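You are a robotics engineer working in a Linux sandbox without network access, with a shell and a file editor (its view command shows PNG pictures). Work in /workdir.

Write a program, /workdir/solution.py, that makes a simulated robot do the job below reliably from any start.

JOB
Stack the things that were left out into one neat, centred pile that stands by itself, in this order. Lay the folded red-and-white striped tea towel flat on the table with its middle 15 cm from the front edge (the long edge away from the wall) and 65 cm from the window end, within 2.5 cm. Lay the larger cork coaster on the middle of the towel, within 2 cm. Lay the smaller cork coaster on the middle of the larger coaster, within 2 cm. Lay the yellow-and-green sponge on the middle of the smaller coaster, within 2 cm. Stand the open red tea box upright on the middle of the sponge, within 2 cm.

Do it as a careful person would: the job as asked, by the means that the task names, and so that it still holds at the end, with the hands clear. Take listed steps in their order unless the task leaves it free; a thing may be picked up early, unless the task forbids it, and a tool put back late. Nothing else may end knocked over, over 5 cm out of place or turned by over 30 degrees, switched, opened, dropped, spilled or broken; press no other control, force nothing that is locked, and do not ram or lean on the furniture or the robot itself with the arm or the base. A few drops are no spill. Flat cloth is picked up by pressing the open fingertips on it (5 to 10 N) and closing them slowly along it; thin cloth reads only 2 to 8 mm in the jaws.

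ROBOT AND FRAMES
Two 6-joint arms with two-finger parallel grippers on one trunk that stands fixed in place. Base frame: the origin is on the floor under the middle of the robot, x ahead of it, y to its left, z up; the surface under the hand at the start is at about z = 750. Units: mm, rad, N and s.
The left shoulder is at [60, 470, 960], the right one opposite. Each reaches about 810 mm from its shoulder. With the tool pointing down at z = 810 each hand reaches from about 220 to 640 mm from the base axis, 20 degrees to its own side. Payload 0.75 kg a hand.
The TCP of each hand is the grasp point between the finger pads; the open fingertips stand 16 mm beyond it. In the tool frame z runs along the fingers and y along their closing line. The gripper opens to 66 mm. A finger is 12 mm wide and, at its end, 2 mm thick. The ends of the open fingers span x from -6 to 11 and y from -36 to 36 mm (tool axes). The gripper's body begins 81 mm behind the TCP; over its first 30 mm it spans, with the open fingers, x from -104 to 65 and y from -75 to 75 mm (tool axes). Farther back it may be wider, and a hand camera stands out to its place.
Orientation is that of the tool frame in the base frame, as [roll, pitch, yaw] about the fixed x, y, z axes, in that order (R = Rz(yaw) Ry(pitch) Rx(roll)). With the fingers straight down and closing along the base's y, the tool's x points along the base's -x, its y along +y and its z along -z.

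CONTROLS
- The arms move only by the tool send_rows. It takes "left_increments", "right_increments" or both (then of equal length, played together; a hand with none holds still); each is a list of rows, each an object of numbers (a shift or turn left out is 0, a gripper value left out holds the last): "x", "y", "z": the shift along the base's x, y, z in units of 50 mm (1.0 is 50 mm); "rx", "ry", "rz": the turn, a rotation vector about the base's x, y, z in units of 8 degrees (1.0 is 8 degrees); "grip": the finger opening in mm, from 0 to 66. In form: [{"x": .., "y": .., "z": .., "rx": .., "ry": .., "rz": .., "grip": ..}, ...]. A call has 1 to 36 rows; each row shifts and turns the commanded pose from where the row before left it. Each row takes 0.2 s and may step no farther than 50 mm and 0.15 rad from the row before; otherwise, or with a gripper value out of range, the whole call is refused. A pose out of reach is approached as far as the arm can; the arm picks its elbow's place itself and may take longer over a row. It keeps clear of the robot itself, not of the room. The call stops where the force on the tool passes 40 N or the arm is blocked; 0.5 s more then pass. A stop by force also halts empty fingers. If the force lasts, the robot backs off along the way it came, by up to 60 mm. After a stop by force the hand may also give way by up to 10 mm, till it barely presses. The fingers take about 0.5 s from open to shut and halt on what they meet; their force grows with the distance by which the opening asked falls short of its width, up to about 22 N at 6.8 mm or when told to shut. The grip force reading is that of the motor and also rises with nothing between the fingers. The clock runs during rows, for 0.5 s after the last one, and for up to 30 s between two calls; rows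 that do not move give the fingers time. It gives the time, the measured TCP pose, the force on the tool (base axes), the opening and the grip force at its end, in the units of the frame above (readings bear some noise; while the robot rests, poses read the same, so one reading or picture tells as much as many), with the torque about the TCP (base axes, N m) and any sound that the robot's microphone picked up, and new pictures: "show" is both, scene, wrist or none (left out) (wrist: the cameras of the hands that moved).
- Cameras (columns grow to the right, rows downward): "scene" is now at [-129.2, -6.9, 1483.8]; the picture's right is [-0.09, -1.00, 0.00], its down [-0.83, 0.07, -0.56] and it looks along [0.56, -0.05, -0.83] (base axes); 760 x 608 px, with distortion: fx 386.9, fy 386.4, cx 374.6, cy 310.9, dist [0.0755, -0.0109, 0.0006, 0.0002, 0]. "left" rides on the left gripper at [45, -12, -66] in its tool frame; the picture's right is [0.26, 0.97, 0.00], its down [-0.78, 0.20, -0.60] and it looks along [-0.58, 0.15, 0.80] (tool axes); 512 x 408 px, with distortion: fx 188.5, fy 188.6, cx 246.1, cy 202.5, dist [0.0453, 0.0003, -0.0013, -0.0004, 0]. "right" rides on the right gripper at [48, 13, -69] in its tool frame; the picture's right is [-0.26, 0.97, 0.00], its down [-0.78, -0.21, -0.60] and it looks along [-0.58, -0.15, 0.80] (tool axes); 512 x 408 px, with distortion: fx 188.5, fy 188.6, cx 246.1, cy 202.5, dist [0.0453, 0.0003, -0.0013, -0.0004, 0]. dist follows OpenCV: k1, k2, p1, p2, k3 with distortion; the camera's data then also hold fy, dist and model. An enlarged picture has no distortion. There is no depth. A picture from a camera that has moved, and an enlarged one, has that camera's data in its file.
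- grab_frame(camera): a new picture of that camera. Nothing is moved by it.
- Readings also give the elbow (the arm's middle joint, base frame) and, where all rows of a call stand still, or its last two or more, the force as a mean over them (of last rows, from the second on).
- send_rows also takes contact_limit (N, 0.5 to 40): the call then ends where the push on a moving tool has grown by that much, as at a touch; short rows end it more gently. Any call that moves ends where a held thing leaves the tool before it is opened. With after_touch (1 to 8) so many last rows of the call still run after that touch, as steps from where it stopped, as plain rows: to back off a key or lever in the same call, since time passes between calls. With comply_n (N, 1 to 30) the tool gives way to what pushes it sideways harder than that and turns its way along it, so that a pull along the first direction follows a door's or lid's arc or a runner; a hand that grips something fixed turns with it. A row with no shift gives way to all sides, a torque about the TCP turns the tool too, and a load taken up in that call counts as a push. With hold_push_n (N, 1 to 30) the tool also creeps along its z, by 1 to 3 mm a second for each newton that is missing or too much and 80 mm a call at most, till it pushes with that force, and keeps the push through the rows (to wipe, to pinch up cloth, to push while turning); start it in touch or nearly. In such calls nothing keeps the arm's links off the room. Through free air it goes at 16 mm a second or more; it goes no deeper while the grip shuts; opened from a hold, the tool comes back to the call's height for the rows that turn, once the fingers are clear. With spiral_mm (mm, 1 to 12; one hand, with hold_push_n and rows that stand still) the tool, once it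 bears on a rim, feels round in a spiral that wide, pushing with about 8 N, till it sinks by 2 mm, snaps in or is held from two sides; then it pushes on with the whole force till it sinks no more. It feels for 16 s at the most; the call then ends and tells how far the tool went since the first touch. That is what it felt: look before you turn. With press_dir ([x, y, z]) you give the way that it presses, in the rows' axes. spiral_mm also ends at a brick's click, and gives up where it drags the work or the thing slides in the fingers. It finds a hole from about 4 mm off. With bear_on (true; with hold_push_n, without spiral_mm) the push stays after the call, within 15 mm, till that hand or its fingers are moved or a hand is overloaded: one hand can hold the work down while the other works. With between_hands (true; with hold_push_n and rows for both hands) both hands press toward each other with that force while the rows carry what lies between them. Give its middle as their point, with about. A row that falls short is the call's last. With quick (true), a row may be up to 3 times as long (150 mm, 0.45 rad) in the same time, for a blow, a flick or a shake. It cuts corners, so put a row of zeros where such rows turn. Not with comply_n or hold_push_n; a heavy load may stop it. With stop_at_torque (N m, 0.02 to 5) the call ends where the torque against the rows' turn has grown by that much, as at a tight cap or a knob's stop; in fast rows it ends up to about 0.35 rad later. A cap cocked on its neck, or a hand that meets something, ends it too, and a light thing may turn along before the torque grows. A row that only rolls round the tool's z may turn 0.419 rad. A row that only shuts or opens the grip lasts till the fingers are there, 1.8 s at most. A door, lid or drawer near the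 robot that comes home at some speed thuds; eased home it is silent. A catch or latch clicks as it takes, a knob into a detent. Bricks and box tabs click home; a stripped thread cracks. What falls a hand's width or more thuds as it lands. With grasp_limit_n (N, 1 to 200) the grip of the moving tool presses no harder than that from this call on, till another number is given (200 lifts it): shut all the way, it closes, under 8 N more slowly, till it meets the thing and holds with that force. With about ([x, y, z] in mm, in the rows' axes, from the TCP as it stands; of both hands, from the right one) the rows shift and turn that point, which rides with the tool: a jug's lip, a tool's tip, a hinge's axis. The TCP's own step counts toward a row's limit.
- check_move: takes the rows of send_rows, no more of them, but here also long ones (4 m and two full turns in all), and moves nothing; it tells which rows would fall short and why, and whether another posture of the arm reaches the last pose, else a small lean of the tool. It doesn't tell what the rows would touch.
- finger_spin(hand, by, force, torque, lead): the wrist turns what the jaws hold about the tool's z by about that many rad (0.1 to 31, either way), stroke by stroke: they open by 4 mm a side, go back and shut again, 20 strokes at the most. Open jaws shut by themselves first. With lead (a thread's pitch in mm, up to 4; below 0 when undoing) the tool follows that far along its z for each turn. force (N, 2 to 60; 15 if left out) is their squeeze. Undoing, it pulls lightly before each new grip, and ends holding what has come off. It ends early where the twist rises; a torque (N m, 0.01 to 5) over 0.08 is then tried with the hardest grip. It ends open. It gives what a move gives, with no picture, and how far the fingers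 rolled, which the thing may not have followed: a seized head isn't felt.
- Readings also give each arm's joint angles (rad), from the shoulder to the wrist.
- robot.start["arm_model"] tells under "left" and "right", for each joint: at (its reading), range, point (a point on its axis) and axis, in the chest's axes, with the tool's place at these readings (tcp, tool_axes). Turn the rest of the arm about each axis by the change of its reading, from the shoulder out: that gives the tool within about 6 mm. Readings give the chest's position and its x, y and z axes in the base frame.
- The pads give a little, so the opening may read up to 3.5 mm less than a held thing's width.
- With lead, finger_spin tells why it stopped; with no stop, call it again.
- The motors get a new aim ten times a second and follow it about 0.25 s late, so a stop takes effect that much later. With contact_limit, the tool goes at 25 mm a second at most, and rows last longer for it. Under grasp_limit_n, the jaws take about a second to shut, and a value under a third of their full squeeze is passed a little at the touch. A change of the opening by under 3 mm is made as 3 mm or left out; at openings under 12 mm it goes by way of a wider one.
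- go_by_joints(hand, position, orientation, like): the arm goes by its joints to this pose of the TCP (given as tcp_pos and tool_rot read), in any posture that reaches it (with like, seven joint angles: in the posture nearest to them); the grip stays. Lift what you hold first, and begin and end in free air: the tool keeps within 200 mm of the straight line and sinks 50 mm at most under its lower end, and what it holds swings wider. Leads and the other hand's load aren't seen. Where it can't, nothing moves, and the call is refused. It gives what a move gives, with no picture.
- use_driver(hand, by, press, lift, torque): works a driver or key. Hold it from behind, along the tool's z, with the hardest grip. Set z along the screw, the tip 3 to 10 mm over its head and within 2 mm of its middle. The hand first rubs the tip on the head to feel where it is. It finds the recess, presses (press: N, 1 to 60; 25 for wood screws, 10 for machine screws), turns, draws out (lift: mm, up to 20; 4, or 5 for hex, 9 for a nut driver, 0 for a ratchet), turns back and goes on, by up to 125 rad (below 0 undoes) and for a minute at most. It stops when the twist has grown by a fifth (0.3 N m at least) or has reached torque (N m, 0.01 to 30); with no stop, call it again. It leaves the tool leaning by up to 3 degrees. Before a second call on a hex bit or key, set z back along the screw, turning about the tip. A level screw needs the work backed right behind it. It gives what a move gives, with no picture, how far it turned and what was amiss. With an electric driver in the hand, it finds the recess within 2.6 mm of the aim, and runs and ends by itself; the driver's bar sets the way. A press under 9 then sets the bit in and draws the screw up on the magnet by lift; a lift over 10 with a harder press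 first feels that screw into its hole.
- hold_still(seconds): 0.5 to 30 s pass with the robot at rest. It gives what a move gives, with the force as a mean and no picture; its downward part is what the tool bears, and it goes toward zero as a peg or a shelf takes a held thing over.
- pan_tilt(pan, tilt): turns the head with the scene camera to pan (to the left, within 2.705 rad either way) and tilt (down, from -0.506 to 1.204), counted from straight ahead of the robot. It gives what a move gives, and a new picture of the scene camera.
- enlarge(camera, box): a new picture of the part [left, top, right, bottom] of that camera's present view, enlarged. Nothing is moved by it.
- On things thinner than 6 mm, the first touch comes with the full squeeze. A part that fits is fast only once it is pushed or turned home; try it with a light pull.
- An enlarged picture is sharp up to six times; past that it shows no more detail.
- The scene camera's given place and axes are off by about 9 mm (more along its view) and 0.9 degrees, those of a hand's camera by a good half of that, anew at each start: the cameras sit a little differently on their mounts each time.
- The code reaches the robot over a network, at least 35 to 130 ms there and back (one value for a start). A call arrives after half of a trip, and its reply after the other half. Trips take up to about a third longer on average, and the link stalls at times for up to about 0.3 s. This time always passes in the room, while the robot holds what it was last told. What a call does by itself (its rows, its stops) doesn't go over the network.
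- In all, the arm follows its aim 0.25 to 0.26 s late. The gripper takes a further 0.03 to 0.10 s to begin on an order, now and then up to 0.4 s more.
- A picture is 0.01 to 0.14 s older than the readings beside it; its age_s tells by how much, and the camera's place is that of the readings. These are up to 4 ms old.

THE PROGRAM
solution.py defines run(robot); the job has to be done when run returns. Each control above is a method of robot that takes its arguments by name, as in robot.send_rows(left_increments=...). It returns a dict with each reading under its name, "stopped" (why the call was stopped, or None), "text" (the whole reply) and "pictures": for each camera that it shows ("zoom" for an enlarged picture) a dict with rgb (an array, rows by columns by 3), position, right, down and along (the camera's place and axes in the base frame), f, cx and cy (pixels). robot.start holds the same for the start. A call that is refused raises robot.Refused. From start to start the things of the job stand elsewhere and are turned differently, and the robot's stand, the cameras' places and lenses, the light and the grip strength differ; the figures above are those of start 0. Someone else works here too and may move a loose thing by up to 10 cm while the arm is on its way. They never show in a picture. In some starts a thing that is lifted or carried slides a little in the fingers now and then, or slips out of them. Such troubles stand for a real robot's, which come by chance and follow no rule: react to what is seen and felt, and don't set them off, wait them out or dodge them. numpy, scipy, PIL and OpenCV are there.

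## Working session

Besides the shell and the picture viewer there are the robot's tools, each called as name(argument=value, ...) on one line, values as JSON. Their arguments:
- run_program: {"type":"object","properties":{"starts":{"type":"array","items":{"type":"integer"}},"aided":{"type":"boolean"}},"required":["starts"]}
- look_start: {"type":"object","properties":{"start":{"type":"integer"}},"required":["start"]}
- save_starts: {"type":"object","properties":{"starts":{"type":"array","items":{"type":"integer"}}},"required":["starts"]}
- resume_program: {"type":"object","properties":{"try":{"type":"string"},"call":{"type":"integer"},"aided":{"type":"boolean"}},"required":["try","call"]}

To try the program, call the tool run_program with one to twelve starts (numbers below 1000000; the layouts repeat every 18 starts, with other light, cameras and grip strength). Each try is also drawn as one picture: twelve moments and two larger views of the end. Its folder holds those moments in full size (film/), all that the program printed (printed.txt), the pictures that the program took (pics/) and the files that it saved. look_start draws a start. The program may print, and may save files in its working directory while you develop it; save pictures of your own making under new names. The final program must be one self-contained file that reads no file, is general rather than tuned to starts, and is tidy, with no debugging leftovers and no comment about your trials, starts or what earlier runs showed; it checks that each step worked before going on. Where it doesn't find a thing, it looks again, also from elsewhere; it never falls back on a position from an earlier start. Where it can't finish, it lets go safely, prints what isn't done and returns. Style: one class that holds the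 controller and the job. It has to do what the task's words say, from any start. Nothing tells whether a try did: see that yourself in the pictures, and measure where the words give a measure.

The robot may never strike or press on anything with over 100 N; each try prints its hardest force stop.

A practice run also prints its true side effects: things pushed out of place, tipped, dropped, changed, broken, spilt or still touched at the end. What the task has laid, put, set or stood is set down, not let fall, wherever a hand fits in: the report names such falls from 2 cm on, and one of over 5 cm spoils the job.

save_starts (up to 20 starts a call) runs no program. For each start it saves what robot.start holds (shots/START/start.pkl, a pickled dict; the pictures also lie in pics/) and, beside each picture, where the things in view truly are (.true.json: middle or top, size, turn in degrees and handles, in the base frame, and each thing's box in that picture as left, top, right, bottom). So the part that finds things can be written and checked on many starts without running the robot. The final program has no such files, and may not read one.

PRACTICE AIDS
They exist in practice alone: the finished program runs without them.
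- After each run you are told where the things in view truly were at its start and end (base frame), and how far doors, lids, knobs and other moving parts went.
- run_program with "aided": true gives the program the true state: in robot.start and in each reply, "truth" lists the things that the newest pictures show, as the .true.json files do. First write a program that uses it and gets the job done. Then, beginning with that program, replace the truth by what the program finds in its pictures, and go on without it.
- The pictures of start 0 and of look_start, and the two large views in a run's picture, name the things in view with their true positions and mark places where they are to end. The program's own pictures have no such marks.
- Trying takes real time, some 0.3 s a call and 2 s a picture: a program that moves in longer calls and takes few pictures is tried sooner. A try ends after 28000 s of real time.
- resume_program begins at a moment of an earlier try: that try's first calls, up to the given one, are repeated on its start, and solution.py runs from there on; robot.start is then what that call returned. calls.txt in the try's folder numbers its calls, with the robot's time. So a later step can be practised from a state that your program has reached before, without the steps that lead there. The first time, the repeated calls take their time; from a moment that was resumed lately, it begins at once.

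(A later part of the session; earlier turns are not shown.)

run_program(starts=[47,54,55,56,57,58,59,60,61,62,63,64], aided=true)

```text
start 47: the program ran to its end; ended at 213 s after 149 calls; force stops 0; side effects: none; picture: runs/020_start47/film.png
truly, at the start (base frame, mm): folded tea towel middle [283.0, 327.0, 758.0], turned 88.0 degrees; table top [580.0, 150.0, 750.0], turned -90.0 degrees; coaster middle [500.0, -100.0, 848.0], turned -90.0 degrees; coaster middle [550.0, 70.0, 853.0], turned -90.0 degrees; sponge middle [599.0, 202.0, 766.0]; tea box middle [312.0, -275.0, 789.0], turned -90.0 degrees; mug middle [510.0, -82.0, 797.0], turned 90.0 degrees; blue ice cream ball middle [563.0, -220.0, 779.0], turned -10.0 degrees; green ice cream ball middle [581.0, -188.0, 779.0], turned -50.0 degrees; milk jug middle [568.0, 70.0, 800.0], turned 0.0 degrees; blue ice cream ball middle [580.0, -208.0, 767.0], turned 110.0 degrees; green ice cream ball middle [618.0, -188.0, 779.0], turned -90.0 degrees; small bowl middle [600.0, -220.0, 773.0], turned -90.0 degrees; green ice cream ball middle [600.0, -220.0, 767.0], turned -90.0 degrees; green ice cream ball middle [599.0, -245.0, 767.0], turned -50.0 degrees; green ice cream ball middle [621.0, -208.0, 767.0], turned 30.0 degrees
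truly, at the end (base frame, mm): folded tea towel middle [356.0, 44.0, 758.0], turned 87.0 degrees; table top [580.0, 150.0, 750.0], turned -90.0 degrees; coaster middle [357.0, 45.0, 769.0], turned -73.0 degrees; coaster middle [362.0, 48.0, 775.0], turned -92.0 degrees; sponge middle [363.0, 46.0, 794.0]; tea box middle [369.0, 44.0, 849.0], turned -86.0 degrees; mug middle [520.0, 445.0, 797.0], turned 110.0 degrees; paper straw middle [523.0, 631.0, 858.0], turned -84.0 degrees; tall glass middle [540.0, 550.0, 825.0], turned -90.0 degrees; paper straw middle [535.0, 635.0, 858.0], turned -50.0 degrees; cocoa biscuit middle [555.0, -459.0, 761.0], turned -90.0 degrees; paper straw middle [550.0, 657.0, 858.0], turned -14.0 degrees; cocoa biscuit middle [555.0, -511.0, 761.0], turned -86.0 degrees; paper straw middle [548.0, 671.0, 858.0], turned 15.0 degrees; paper straw middle [542.0, 682.0, 858.0], turned 48.0 degrees; pint glass middle [520.0, 661.0, 825.0], turned -90.0 degrees
truly, parts that move: syrup pump slides from 0 (shut) to 13 (open) mm: -0 at the start, -0 to -0 on the way, -0 at the end
The pile stands.

start 54: the program ran to its end; ended at 175 s after 126 calls; force stops 1, the hardest at 40 N; side effects: none; picture: runs/020_start54/film.png
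truly, at the start (base frame, mm): folded tea towel middle [289.0, 324.0, 758.0], turned 66.0 degrees; table top [580.0, 150.0, 750.0], turned -90.0 degrees; coaster middle [500.0, -100.0, 848.0], turned -90.0 degrees; coaster middle [550.0, 70.0, 853.0], turned -90.0 degrees; sponge middle [575.0, 260.0, 766.0]; tea box middle [395.0, -156.0, 789.0], turned -90.0 degrees; milk jug middle [568.0, 70.0, 800.0], turned 0.0 degrees; mug middle [510.0, -82.0, 797.0], turned 90.0 degrees; mug middle [520.0, 445.0, 797.0], turned 110.0 degrees; blue ice cream ball middle [563.0, -220.0, 779.0], turned -10.0 degrees; green ice cream ball middle [581.0, -188.0, 779.0], turned -50.0 degrees; blue ice cream ball middle [580.0, -208.0, 767.0], turned 110.0 degrees; green ice cream ball middle [578.0, -233.0, 767.0], turned 150.0 degrees; green ice cream ball middle [618.0, -188.0, 779.0], turned -90.0 degrees; small bowl middle [600.0, -220.0, 773.0], turned -90.0 degrees
truly, at the end (base frame, mm): folded tea towel middle [355.0, 47.0, 758.0], turned 88.0 degrees; table top [580.0, 150.0, 750.0], turned -90.0 degrees; coaster middle [390.0, 49.0, 770.0], turned -77.0 degrees; coaster middle [356.0, 50.0, 776.0], turned -87.0 degrees; sponge middle [575.0, 260.0, 766.0]; tea box middle [395.0, -156.0, 789.0], turned -90.0 degrees; mug middle [520.0, 445.0, 797.0], turned 110.0 degrees; paper straw middle [523.0, 631.0, 858.0], turned -84.0 degrees; tall glass middle [540.0, 550.0, 825.0], turned -90.0 degrees; paper straw middle [535.0, 635.0, 858.0], turned -50.0 degrees; paper straw middle [550.0, 657.0, 858.0], turned -14.0 degrees; paper straw middle [548.0, 671.0, 858.0], turned 15.0 degrees; cocoa biscuit middle [555.0, -459.0, 761.0], turned -90.0 degrees; paper straw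 middle [542.0, 682.0, 858.0], turned 48.0 degrees; pint glass middle [520.0, 661.0, 825.0], turned -90.0 degrees; cocoa biscuit middle [555.0, -511.0, 761.0], turned -86.0 degrees
Looking again, as the left arm was stopped (stopped in row 5 (left hand): the force on the tool passed its limit at 40 N (the readings are from after the stop); the commanded pose is now the measured one).
Looking again, as the coaster is not where it was.
Looking again, as the coaster is not where it was.
Not done, as the coaster does not come to its place.
Not in its place: coaster.
Not in its place: sponge.
Not in its place: tea box.

start 55: the program ran to its end; ended at 146 s after 114 calls; force stops 0; side effects: none; picture: runs/020_start55/film.png
truly, at the start (base frame, mm): folded tea towel middle [327.0, 249.0, 758.0], turned -161.0 degrees; table top [630.0, 150.0, 750.0], turned -90.0 degrees; coaster middle [550.0, -100.0, 848.0], turned -90.0 degrees; coaster middle [600.0, 70.0, 853.0], turned -90.0 degrees; sponge middle [517.0, 289.0, 766.0]; tea box middle [394.0, -282.0, 789.0], turned -90.0 degrees; mug middle [560.0, -82.0, 797.0], turned 90.0 degrees; blue ice cream ball middle [613.0, -220.0, 779.0], turned -10.0 degrees; green ice cream ball middle [631.0, -188.0, 779.0], turned -50.0 degrees; milk jug middle [618.0, 70.0, 800.0], turned 0.0 degrees; blue ice cream ball middle [630.0, -208.0, 767.0], turned 110.0 degrees; small bowl middle [650.0, -220.0, 773.0], turned -90.0 degrees; green ice cream ball middle [668.0, -188.0, 779.0], turned -90.0 degrees; green ice cream ball middle [650.0, -220.0, 767.0], turned -90.0 degrees; green ice cream ball middle [649.0, -245.0, 767.0], turned -50.0 degrees; green ice cream ball middle [671.0, -208.0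, 767.0], turned 30.0 degrees
truly, at the end (base frame, mm): folded tea towel middle [400.0, 53.0, 758.0], turned -168.0 degrees; table top [630.0, 150.0, 750.0], turned -90.0 degrees; coaster middle [556.0, -112.0, 848.0], turned -90.0 degrees; coaster middle [600.0, 70.0, 853.0], turned -90.0 degrees; sponge middle [517.0, 289.0, 766.0]; tea box middle [394.0, -282.0, 789.0], turned -90.0 degrees; mug middle [570.0, 445.0, 797.0], turned 110.0 degrees; tall glass middle [590.0, 550.0, 825.0], turned -90.0 degrees; pint glass middle [569.0, 661.0, 825.0], turned -90.0 degrees; cocoa biscuit middle [605.0, -459.0, 761.0], turned -90.0 degrees; cocoa biscuit middle [605.0, -511.0, 761.0], turned -86.0 degrees; side plate middle [625.0, -485.0, 760.0], turned -90.0 degrees; cocoa biscuit middle [645.0, -459.0, 761.0], turned -94.0 degrees
Looking again, as the left hand has lost its hold.
Looking again, as the left hand has lost its hold.
Looking again, as the left hand has lost its hold.
Looking again, as the left hand has lost its hold.
Looking again, as the left hand has lost its hold.
Not done, as the coaster does not come to its place.
Not in its place: coaster.
Not in its place: coaster.
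Not in its place: sponge.
Not in its place: tea box.

start 56: the program ran to its end; ended at 204 s after 141 calls; force stops 0; side effects: none; picture: runs/020_start56/film.png
truly, at the start (base frame, mm): folded tea towel middle [328.0, 298.0, 758.0], turned -69.0 degrees; table top [630.0, 150.0, 750.0], turned -90.0 degrees; coaster middle [550.0, -100.0, 848.0], turned -90.0 degrees; coaster middle [600.0, 70.0, 853.0], turned -90.0 degrees; sponge middle [554.0, 256.0, 766.0]; tea box middle [405.0, -192.0, 789.0], turned -90.0 degrees; mug middle [560.0, -82.0, 797.0], turned 90.0 degrees; milk jug middle [618.0, 70.0, 800.0], turned 0.0 degrees; blue ice cream ball middle [613.0, -220.0, 779.0], turned -10.0 degrees; green ice cream ball middle [631.0, -188.0, 779.0], turned -50.0 degrees; blue ice cream ball middle [630.0, -208.0, 767.0], turned 110.0 degrees; green ice cream ball middle [668.0, -188.0, 779.0], turned -90.0 degrees; small bowl middle [650.0, -220.0, 773.0], turned -90.0 degrees; green ice cream ball middle [650.0, -220.0, 767.0], turned -90.0 degrees; mug middle [570.0, 445.0, 797.0], turned 110.0 degrees; green ice cream ball middle [649.0, -245.0, 767.0], turned -50.0 degrees
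truly, at the end (base frame, mm): folded tea towel middle [399.0, 49.0, 758.0], turned -88.0 degrees; table top [630.0, 150.0, 750.0], turned -90.0 degrees; coaster middle [395.0, 51.0, 769.0], turned -78.0 degrees; coaster middle [397.0, 50.0, 775.0], turned -94.0 degrees; sponge middle [402.0, 45.0, 794.0]; tea box middle [402.0, 45.0, 849.0], turned -95.0 degrees; mug middle [570.0, 445.0, 797.0], turned 110.0 degrees; tall glass middle [590.0, 550.0, 825.0], turned -90.0 degrees; paper straw middle [545.0, 680.0, 858.0], turned 145.0 degrees; cocoa biscuit middle [605.0, -459.0, 761.0], turned -90.0 degrees; pint glass middle [569.0, 661.0, 825.0], turned -90.0 degrees; cocoa biscuit middle [605.0, -511.0, 761.0], turned -86.0 degrees; paper straw middle [592.0, 682.0, 858.0], turned 48.0 degrees; side plate middle [625.0, -485.0, 760.0], turned -90.0 degrees; cocoa biscuit middle [645.0, -459.0, 761.0], turned -94.0 degrees
The pile stands.

start 57: the program ran to its end; ended at 207 s after 136 calls; force stops 0; side effects: none; picture: runs/020_start57/film.png
truly, at the start (base frame, mm): folded tea towel middle [375.0, 234.0, 758.0], turned -168.0 degrees; table top [630.0, 150.0, 750.0], turned -90.0 degrees; coaster middle [550.0, -100.0, 848.0], turned -90.0 degrees; coaster middle [600.0, 70.0, 853.0], turned -90.0 degrees; sponge middle [616.0, 193.0, 766.0]; tea box middle [370.0, -247.0, 789.0], turned -90.0 degrees; mug middle [560.0, -82.0, 797.0], turned 90.0 degrees; blue ice cream ball middle [613.0, -220.0, 779.0], turned -10.0 degrees; milk jug middle [618.0, 70.0, 800.0], turned 0.0 degrees; green ice cream ball middle [631.0, -188.0, 779.0], turned -50.0 degrees; blue ice cream ball middle [630.0, -208.0, 767.0], turned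 110.0 degrees; green ice cream ball middle [628.0, -233.0, 767.0], turned 150.0 degrees; small bowl middle [650.0, -220.0, 773.0], turned -90.0 degrees; green ice cream ball middle [650.0, -220.0, 767.0], turned -90.0 degrees; green ice cream ball middle [668.0, -188.0, 779.0], turned -90.0 degrees; green ice cream ball middle [649.0, -245.0, 767.0], turned -50.0 degrees
truly, at the end (base frame, mm): folded tea towel middle [398.0, 48.0, 758.0], turned -180.0 degrees; table top [630.0, 150.0, 750.0], turned -90.0 degrees; coaster middle [398.0, 50.0, 769.0], turned -76.0 degrees; coaster middle [400.0, 49.0, 775.0], turned -90.0 degrees; sponge middle [393.0, 47.0, 794.0]; tea box middle [392.0, 47.0, 849.0], turned -84.0 degrees; mug middle [570.0, 445.0, 797.0], turned 110.0 degrees; tall glass middle [590.0, 550.0, 825.0], turned -90.0 degrees; paper straw middle [600.0, 657.0, 858.0], turned -14.0 degrees; cocoa biscuit middle [605.0, -459.0, 761.0], turned -90.0 degrees; pint glass middle [569.0, 661.0, 825.0], turned -90.0 degrees; paper straw middle [598.0, 671.0, 858.0], turned 15.0 degrees; cocoa biscuit middle [605.0, -511.0, 761.0], turned -86.0 degrees; paper straw middle [592.0, 682.0, 858.0], turned 48.0 degrees; side plate middle [625.0, -485.0, 760.0], turned -90.0 degrees; cocoa biscuit middle [645.0, -459.0, 761.0], turned -94.0 degrees
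truly, parts that move: window handle turns from 0 (shut) to 90 (open) degrees: 0 at the start, 0 to 0 on the way, 0 at the end
The pile stands.

start 58: the program ran to its end; ended at 93 s after 63 calls; force stops 0; side effects: mat was dropped, not set down; coaster was let fall 11 cm into its place; picture: runs/020_start58/film.png
truly, at the start (base frame, mm): folded tea towel middle [378.0, 308.0, 758.0], turned 117.0 degrees; table top [630.0, 150.0, 750.0], turned -90.0 degrees; coaster middle [550.0, -100.0, 848.0], turned -90.0 degrees; coaster middle [600.0, 70.0, 853.0], turned -90.0 degrees; sponge middle [609.0, 296.0, 766.0]; tea box middle [466.0, -229.0, 789.0], turned -90.0 degrees; mug middle [560.0, -82.0, 797.0], turned 90.0 degrees; milk jug middle [618.0, 70.0, 800.0], turned 0.0 degrees; blue ice cream ball middle [613.0, -220.0, 779.0], turned -10.0 degrees; green ice cream ball middle [631.0, -188.0, 779.0], turned -50.0 degrees; blue ice cream ball middle [630.0, -208.0, 767.0], turned 110.0 degrees; mug middle [570.0, 445.0, 797.0], turned 110.0 degrees; green ice cream ball middle [628.0, -233.0, 767.0], turned 150.0 degrees; small bowl middle [650.0, -220.0, 773.0], turned -90.0 degrees; green ice cream ball middle [668.0, -188.0, 779.0], turned -90.0 degrees; green ice cream ball middle [650.0, -221.0, 767.0], turned -90.0 degrees
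truly, at the end (base frame, mm): folded tea towel middle [394.0, 48.0, 758.0], turned 97.0 degrees; table top [630.0, 150.0, 750.0], turned -90.0 degrees; coaster middle [454.0, -1.0, 770.0], turned -84.0 degrees; coaster middle [600.0, 70.0, 853.0], turned -90.0 degrees; sponge middle [609.0, 296.0, 766.0]; tea box middle [466.0, -229.0, 789.0], turned -90.0 degrees; mug middle [570.0, 445.0, 797.0], turned 110.0 degrees; tall glass middle [590.0, 550.0, 825.0], turned -90.0 degrees; cocoa biscuit middle [605.0, -459.0, 761.0], turned -90.0 degrees; pint glass middle [570.0, 661.0, 825.0], turned -90.0 degrees; cocoa biscuit middle [605.0, -511.0, 761.0], turned -86.0 degrees; side plate middle [625.0, -485.0, 760.0], turned -90.0 degrees
Looking again, as the left hand has lost its hold.
Looking again, as the tea towel is not where it was.
Looking again, as the tea towel is not where it was.
Looking again, as the tea towel is not where it was.
Looking again, as the tea towel is not where it was.
Not done, as the coaster does not come to its place.
Not in its place: coaster.
Not in its place: coaster.
Not in its place: sponge.
Not in its place: tea box.

start 59: the program ran to its end; ended at 216 s after 148 calls; force stops 0; side effects: none; picture: runs/020_start59/film.png
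truly, at the start (base frame, mm): folded tea towel middle [350.0, 365.0, 758.0], turned -118.0 degrees; table top [630.0, 150.0, 750.0], turned -90.0 degrees; coaster middle [550.0, -100.0, 848.0], turned -90.0 degrees; coaster middle [600.0, 70.0, 853.0], turned -90.0 degrees; sponge middle [595.0, 218.0, 766.0]; tea box middle [369.0, -362.0, 789.0], turned -90.0 degrees; mug middle [560.0, -82.0, 797.0], turned 90.0 degrees; blue ice cream ball middle [613.0, -220.0, 779.0], turned -10.0 degrees; green ice cream ball middle [631.0, -188.0, 779.0], turned -50.0 degrees; blue ice cream ball middle [630.0, -208.0, 767.0], turned 110.0 degrees; green ice cream ball middle [628.0, -233.0, 767.0], turned 150.0 degrees; milk jug middle [618.0, 70.0, 800.0], turned 0.0 degrees; small bowl middle [650.0, -220.0, 773.0], turned -90.0 degrees; green ice cream ball middle [650.0, -220.0, 767.0], turned -90.0 degrees; green ice cream ball middle [668.0, -188.0, 779.0], turned -90.0 degrees; green ice cream ball middle [649.0, -245.0, 767.0], turned -50.0 degrees
truly, at the end (base frame, mm): folded tea towel middle [402.0, 47.0, 758.0], turned -100.0 degrees; table top [630.0, 150.0, 750.0], turned -90.0 degrees; coaster middle [398.0, 50.0, 769.0], turned -78.0 degrees; coaster middle [396.0, 49.0, 775.0], turned -95.0 degrees; sponge middle [399.0, 47.0, 794.0]; tea box middle [401.0, 45.0, 849.0], turned -87.0 degrees; mug middle [570.0, 445.0, 797.0], turned 110.0 degrees; tall glass middle [590.0, 550.0, 825.0], turned -90.0 degrees; cocoa biscuit middle [605.0, -459.0, 761.0], turned -90.0 degrees; pint glass middle [569.0, 661.0, 825.0], turned -90.0 degrees; paper straw middle [592.0, 682.0, 858.0], turned 48.0 degrees; cocoa biscuit middle [605.0, -511.0, 761.0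], turned -86.0 degrees; side plate middle [625.0, -485.0, 760.0], turned -90.0 degrees; cocoa biscuit middle [645.0, -459.0, 761.0], turned -94.0 degrees
truly, parts that move: kitchen scale tare button slides from 0 (shut) to 2 (open) mm: -0 at the start, -0 to -0 on the way, -0 at the end; syrup pump slides from 0 (shut) to 13 (open) mm: -0 at the start, -0 to -0 on the way, -0 at the end
The pile stands.

start 60: the program ran to its end; ended at 217 s after 141 calls; force stops 0; side effects: none; picture: runs/020_start60/film.png
truly, at the start (base frame, mm): folded tea towel middle [352.0, 271.0, 758.0], turned 10.0 degrees; table top [630.0, 150.0, 750.0], turned -90.0 degrees; coaster middle [550.0, -100.0, 848.0], turned -90.0 degrees; coaster middle [600.0, 70.0, 853.0], turned -90.0 degrees; sponge middle [564.0, 308.0, 766.0]; tea box middle [308.0, -153.0, 789.0], turned -90.0 degrees; mug middle [560.0, -82.0, 797.0], turned 90.0 degrees; blue ice cream ball middle [613.0, -220.0, 779.0], turned -10.0 degrees; green ice cream ball middle [631.0, -188.0, 779.0], turned -50.0 degrees; blue ice cream ball middle [630.0, -208.0, 767.0], turned 110.0 degrees; milk jug middle [618.0, 70.0, 800.0], turned 0.0 degrees; green ice cream ball middle [628.0, -233.0, 767.0], turned 150.0 degrees; small bowl middle [650.0, -220.0, 773.0], turned -90.0 degrees; mug middle [570.0, 445.0, 797.0], turned 110.0 degrees; green ice cream ball middle [668.0, -188.0, 779.0], turned -90.0 degrees; green ice cream ball middle [650.0, -221.0, 767.0], turned -90.0 degrees
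truly, at the end (base frame, mm): folded tea towel middle [398.0, 52.0, 758.0], turned 2.0 degrees; table top [630.0, 150.0, 750.0], turned -90.0 degrees; coaster middle [394.0, 57.0, 769.0], turned -77.0 degrees; coaster middle [390.0, 56.0, 775.0], turned -87.0 degrees; sponge middle [399.0, 51.0, 794.0]; tea box middle [401.0, 51.0, 849.0], turned -95.0 degrees; mug middle [570.0, 445.0, 797.0], turned 110.0 degrees; tall glass middle [590.0, 550.0, 825.0], turned -90.0 degrees; cocoa biscuit middle [605.0, -459.0, 761.0], turned -90.0 degrees; pint glass middle [570.0, 661.0, 825.0], turned -90.0 degrees; cocoa biscuit middle [605.0, -511.0, 761.0], turned -86.0 degrees; paper straw middle [592.0, 682.0, 858.0], turned 48.0 degrees; side plate middle [625.0, -485.0, 760.0], turned -90.0 degrees; cocoa biscuit middle [645.0, -459.0, 761.0], turned -94.0 degrees
truly, parts that move: syrup pump slides from 0 (shut) to 13 (open) mm: -0 at the start, -0 to -0 on the way, -0 at the end
The pile stands.

start 61: the program ran to its end; ended at 200 s after 140 calls; force stops 0; side effects: none; picture: runs/020_start61/film.png
truly, at the start (base frame, mm): folded tea towel middle [370.0, 250.0, 758.0], turned -90.0 degrees; table top [630.0, 150.0, 750.0], turned -90.0 degrees; coaster middle [550.0, -100.0, 848.0], turned -90.0 degrees; coaster middle [600.0, 70.0, 853.0], turned -90.0 degrees; sponge middle [593.0, 177.0, 766.0]; tea box middle [421.0, -113.0, 789.0], turned -90.0 degrees; mug middle [560.0, -82.0, 797.0], turned 90.0 degrees; blue ice cream ball middle [613.0, -220.0, 779.0], turned -10.0 degrees; green ice cream ball middle [631.0, -188.0, 779.0], turned -50.0 degrees; blue ice cream ball middle [630.0, -208.0, 767.0], turned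 110.0 degrees; milk jug middle [618.0, 70.0, 800.0], turned 0.0 degrees; small bowl middle [650.0, -220.0, 773.0], turned -90.0 degrees; green ice cream ball middle [650.0, -220.0, 767.0], turned -90.0 degrees; green ice cream ball middle [668.0, -188.0, 779.0], turned -90.0 degrees; green ice cream ball middle [649.0, -245.0, 767.0], turned -50.0 degrees; green ice cream ball middle [671.0, -208.0, 767.0], turned 30.0 degrees
truly, at the end (base frame, mm): folded tea towel middle [400.0, 50.0, 758.0], turned -91.0 degrees; table top [630.0, 150.0, 750.0], turned -90.0 degrees; coaster middle [396.0, 48.0, 769.0], turned -77.0 degrees; coaster middle [399.0, 48.0, 775.0], turned -93.0 degrees; sponge middle [402.0, 46.0, 794.0]; tea box middle [405.0, 43.0, 849.0], turned -87.0 degrees; window handle middle [246.0, -699.0, 1287.0], turned to 0.0 degrees (shut 0.0, open 90.0); mug middle [570.0, 445.0, 797.0], turned 110.0 degrees; tall glass middle [590.0, 550.0, 825.0], turned -90.0 degrees; paper straw middle [545.0, 680.0, 858.0], turned 145.0 degrees; cocoa biscuit middle [605.0, -459.0, 761.0], turned -90.0 degrees; cocoa biscuit middle [605.0, -511.0, 761.0], turned -86.0 degrees; pint glass middle [569.0, 661.0, 825.0], turned -90.0 degrees; paper straw middle [592.0, 682.0, 858.0], turned 48.0 degrees; side plate middle [625.0, -485.0, 760.0], turned -90.0 degrees; cocoa biscuit middle [645.0, -459.0, 761.0], turned -94.0 degrees
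truly, parts that move: window handle turns from 0 (shut) to 90 (open) degrees: 0 at the start, 0 to 0 on the way, 0 at the end
The pile stands.

start 62: the program ran to its end; ended at 205 s after 140 calls; force stops 0; side effects: none; picture: runs/020_start62/film.png
truly, at the start (base frame, mm): folded tea towel middle [312.0, 232.0, 758.0], turned -93.0 degrees; table top [630.0, 150.0, 750.0], turned -90.0 degrees; coaster middle [550.0, -100.0, 848.0], turned -90.0 degrees; coaster middle [600.0, 70.0, 853.0], turned -90.0 degrees; sponge middle [468.0, 344.0, 766.0]; tea box middle [299.0, -278.0, 789.0], turned -90.0 degrees; mug middle [560.0, -82.0, 797.0], turned 90.0 degrees; milk jug middle [618.0, 70.0, 800.0], turned 0.0 degrees; blue ice cream ball middle [613.0, -220.0, 779.0], turned -10.0 degrees; green ice cream ball middle [631.0, -188.0, 779.0], turned -50.0 degrees; blue ice cream ball middle [630.0, -208.0, 767.0], turned 110.0 degrees; mug middle [570.0, 445.0, 797.0], turned 110.0 degrees; small bowl middle [650.0, -220.0, 773.0], turned -90.0 degrees; green ice cream ball middle [650.0, -221.0, 767.0], turned -90.0 degrees; green ice cream ball middle [668.0, -188.0, 779.0], turned -90.0 degrees; green ice cream ball middle [649.0, -245.0, 767.0], turned -50.0 degrees
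truly, at the end (base frame, mm): folded tea towel middle [398.0, 52.0, 758.0], turned -90.0 degrees; table top [630.0, 150.0, 750.0], turned -90.0 degrees; coaster middle [395.0, 55.0, 769.0], turned -76.0 degrees; coaster middle [397.0, 53.0, 775.0], turned -92.0 degrees; sponge middle [407.0, 48.0, 794.0]; tea box middle [405.0, 48.0, 849.0], turned -95.0 degrees; mug middle [570.0, 445.0, 797.0], turned 110.0 degrees; tall glass middle [590.0, 550.0, 825.0], turned -90.0 degrees; cocoa biscuit middle [605.0, -459.0, 761.0], turned -90.0 degrees; paper straw middle [598.0, 671.0, 858.0], turned 15.0 degrees; pint glass middle [570.0, 661.0, 825.0], turned -90.0 degrees; cocoa biscuit middle [605.0, -511.0, 761.0], turned -86.0 degrees; paper straw middle [592.0, 682.0, 858.0], turned 48.0 degrees; side plate middle [625.0, -485.0, 760.0], turned -90.0 degrees; cocoa biscuit middle [645.0, -459.0, 761.0], turned -94.0 degrees
truly, parts that move: kitchen scale tare button slides from 0 (shut) to 2 (open) mm: -0 at the start, -0 to -0 on the way, -0 at the end
The pile stands.

start 63: the program ran to its end; ended at 253 s after 178 calls; force stops 0; side effects: none; picture: runs/020_start63/film.png
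truly, at the start (base frame, mm): folded tea towel middle [412.0, 314.0, 758.0], turned -76.0 degrees; table top [680.0, 150.0, 750.0], turned -90.0 degrees; coaster middle [600.0, -100.0, 848.0], turned -90.0 degrees; coaster middle [650.0, 70.0, 853.0], turned -90.0 degrees; sponge middle [581.0, 247.0, 766.0]; tea box middle [335.0, -327.0, 789.0], turned -90.0 degrees; mug middle [610.0, -82.0, 797.0], turned 90.0 degrees; milk jug middle [668.0, 70.0, 800.0], turned 0.0 degrees; blue ice cream ball middle [663.0, -220.0, 779.0], turned -10.0 degrees; green ice cream ball middle [681.0, -188.0, 779.0], turned -50.0 degrees; mug middle [620.0, 445.0, 797.0], turned 110.0 degrees; small bowl middle [700.0, -220.0, 773.0], turned -90.0 degrees; green ice cream ball middle [718.0, -188.0, 779.0], turned -90.0 degrees; green ice cream ball middle [700.0, -221.0, 767.0], turned -90.0 degrees; green ice cream ball middle [699.0, -245.0, 767.0], turned -50.0 degrees
truly, at the end (base frame, mm): folded tea towel middle [449.0, 46.0, 758.0], turned -91.0 degrees; table top [680.0, 150.0, 750.0], turned -90.0 degrees; coaster middle [445.0, 46.0, 769.0], turned -78.0 degrees; coaster middle [445.0, 46.0, 775.0], turned -93.0 degrees; sponge middle [445.0, 45.0, 794.0]; tea box middle [447.0, 46.0, 849.0], turned -84.0 degrees; window handle middle [296.0, -699.0, 1287.0], turned to 0.0 degrees (shut 0.0, open 90.0); mug middle [620.0, 445.0, 797.0], turned 110.0 degrees; paper straw middle [595.0, 680.0, 858.0], turned 145.0 degrees; tall glass middle [640.0, 550.0, 825.0], turned -90.0 degrees
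truly, parts that move: window handle turns from 0 (shut) to 90 (open) degrees: 0 at the start, 0 to 0 on the way, 0 at the end
The pile stands.

start 64: the program ran to its end; ended at 221 s after 150 calls; force stops 0; side effects: none; picture: runs/020_start64/film.png
truly, at the start (base frame, mm): folded tea towel middle [402.0, 191.0, 758.0], turned 7.0 degrees; table top [680.0, 150.0, 750.0], turned -90.0 degrees; coaster middle [600.0, -100.0, 848.0], turned -90.0 degrees; coaster middle [650.0, 70.0, 853.0], turned -90.0 degrees; sponge middle [647.0, 310.0, 766.0]; tea box middle [454.0, -124.0, 789.0], turned -90.0 degrees; mug middle [610.0, -82.0, 797.0], turned 90.0 degrees; milk jug middle [668.0, 70.0, 800.0], turned 0.0 degrees; mug middle [620.0, 445.0, 797.0], turned 110.0 degrees; blue ice cream ball middle [663.0, -220.0, 779.0], turned -10.0 degrees; green ice cream ball middle [681.0, -188.0, 779.0], turned -50.0 degrees
truly, at the end (base frame, mm): folded tea towel middle [451.0, 54.0, 758.0], turned 0.0 degrees; table top [680.0, 150.0, 750.0], turned -90.0 degrees; coaster middle [447.0, 57.0, 769.0], turned -75.0 degrees; coaster middle [449.0, 57.0, 775.0], turned -91.0 degrees; sponge middle [448.0, 57.0, 794.0]; tea box middle [449.0, 58.0, 849.0], turned -92.0 degrees; mug middle [620.0, 445.0, 797.0], turned 110.0 degrees; tall glass middle [640.0, 550.0, 825.0], turned -90.0 degrees
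truly, parts that move: syrup pump slides from 0 (shut) to 13 (open) mm: -0 at the start, -0 to -0 on the way, -0 at the end; cold key of the frother slides from 0 (shut) to 2 (open) mm: -0 at the start, -0 to -0 on the way, -0 at the end; kitchen scale tare button slides from 0 (shut) to 2 (open) mm: -0 at the start, -0 to -0 on the way, -0 at the end
Looking again, as the right hand has lost its hold.
The pile stands.
```

```bash
cd /workdir; ls runs | tail -15; wc -l dev/final.py
```

```text
019_start41
019_start52
019_start53
020_start47
020_start54
020_start55
020_start56
020_start57
020_start58
020_start59
020_start60
020_start61
020_start62
020_start63
020_start64
969 dev/final.py
```

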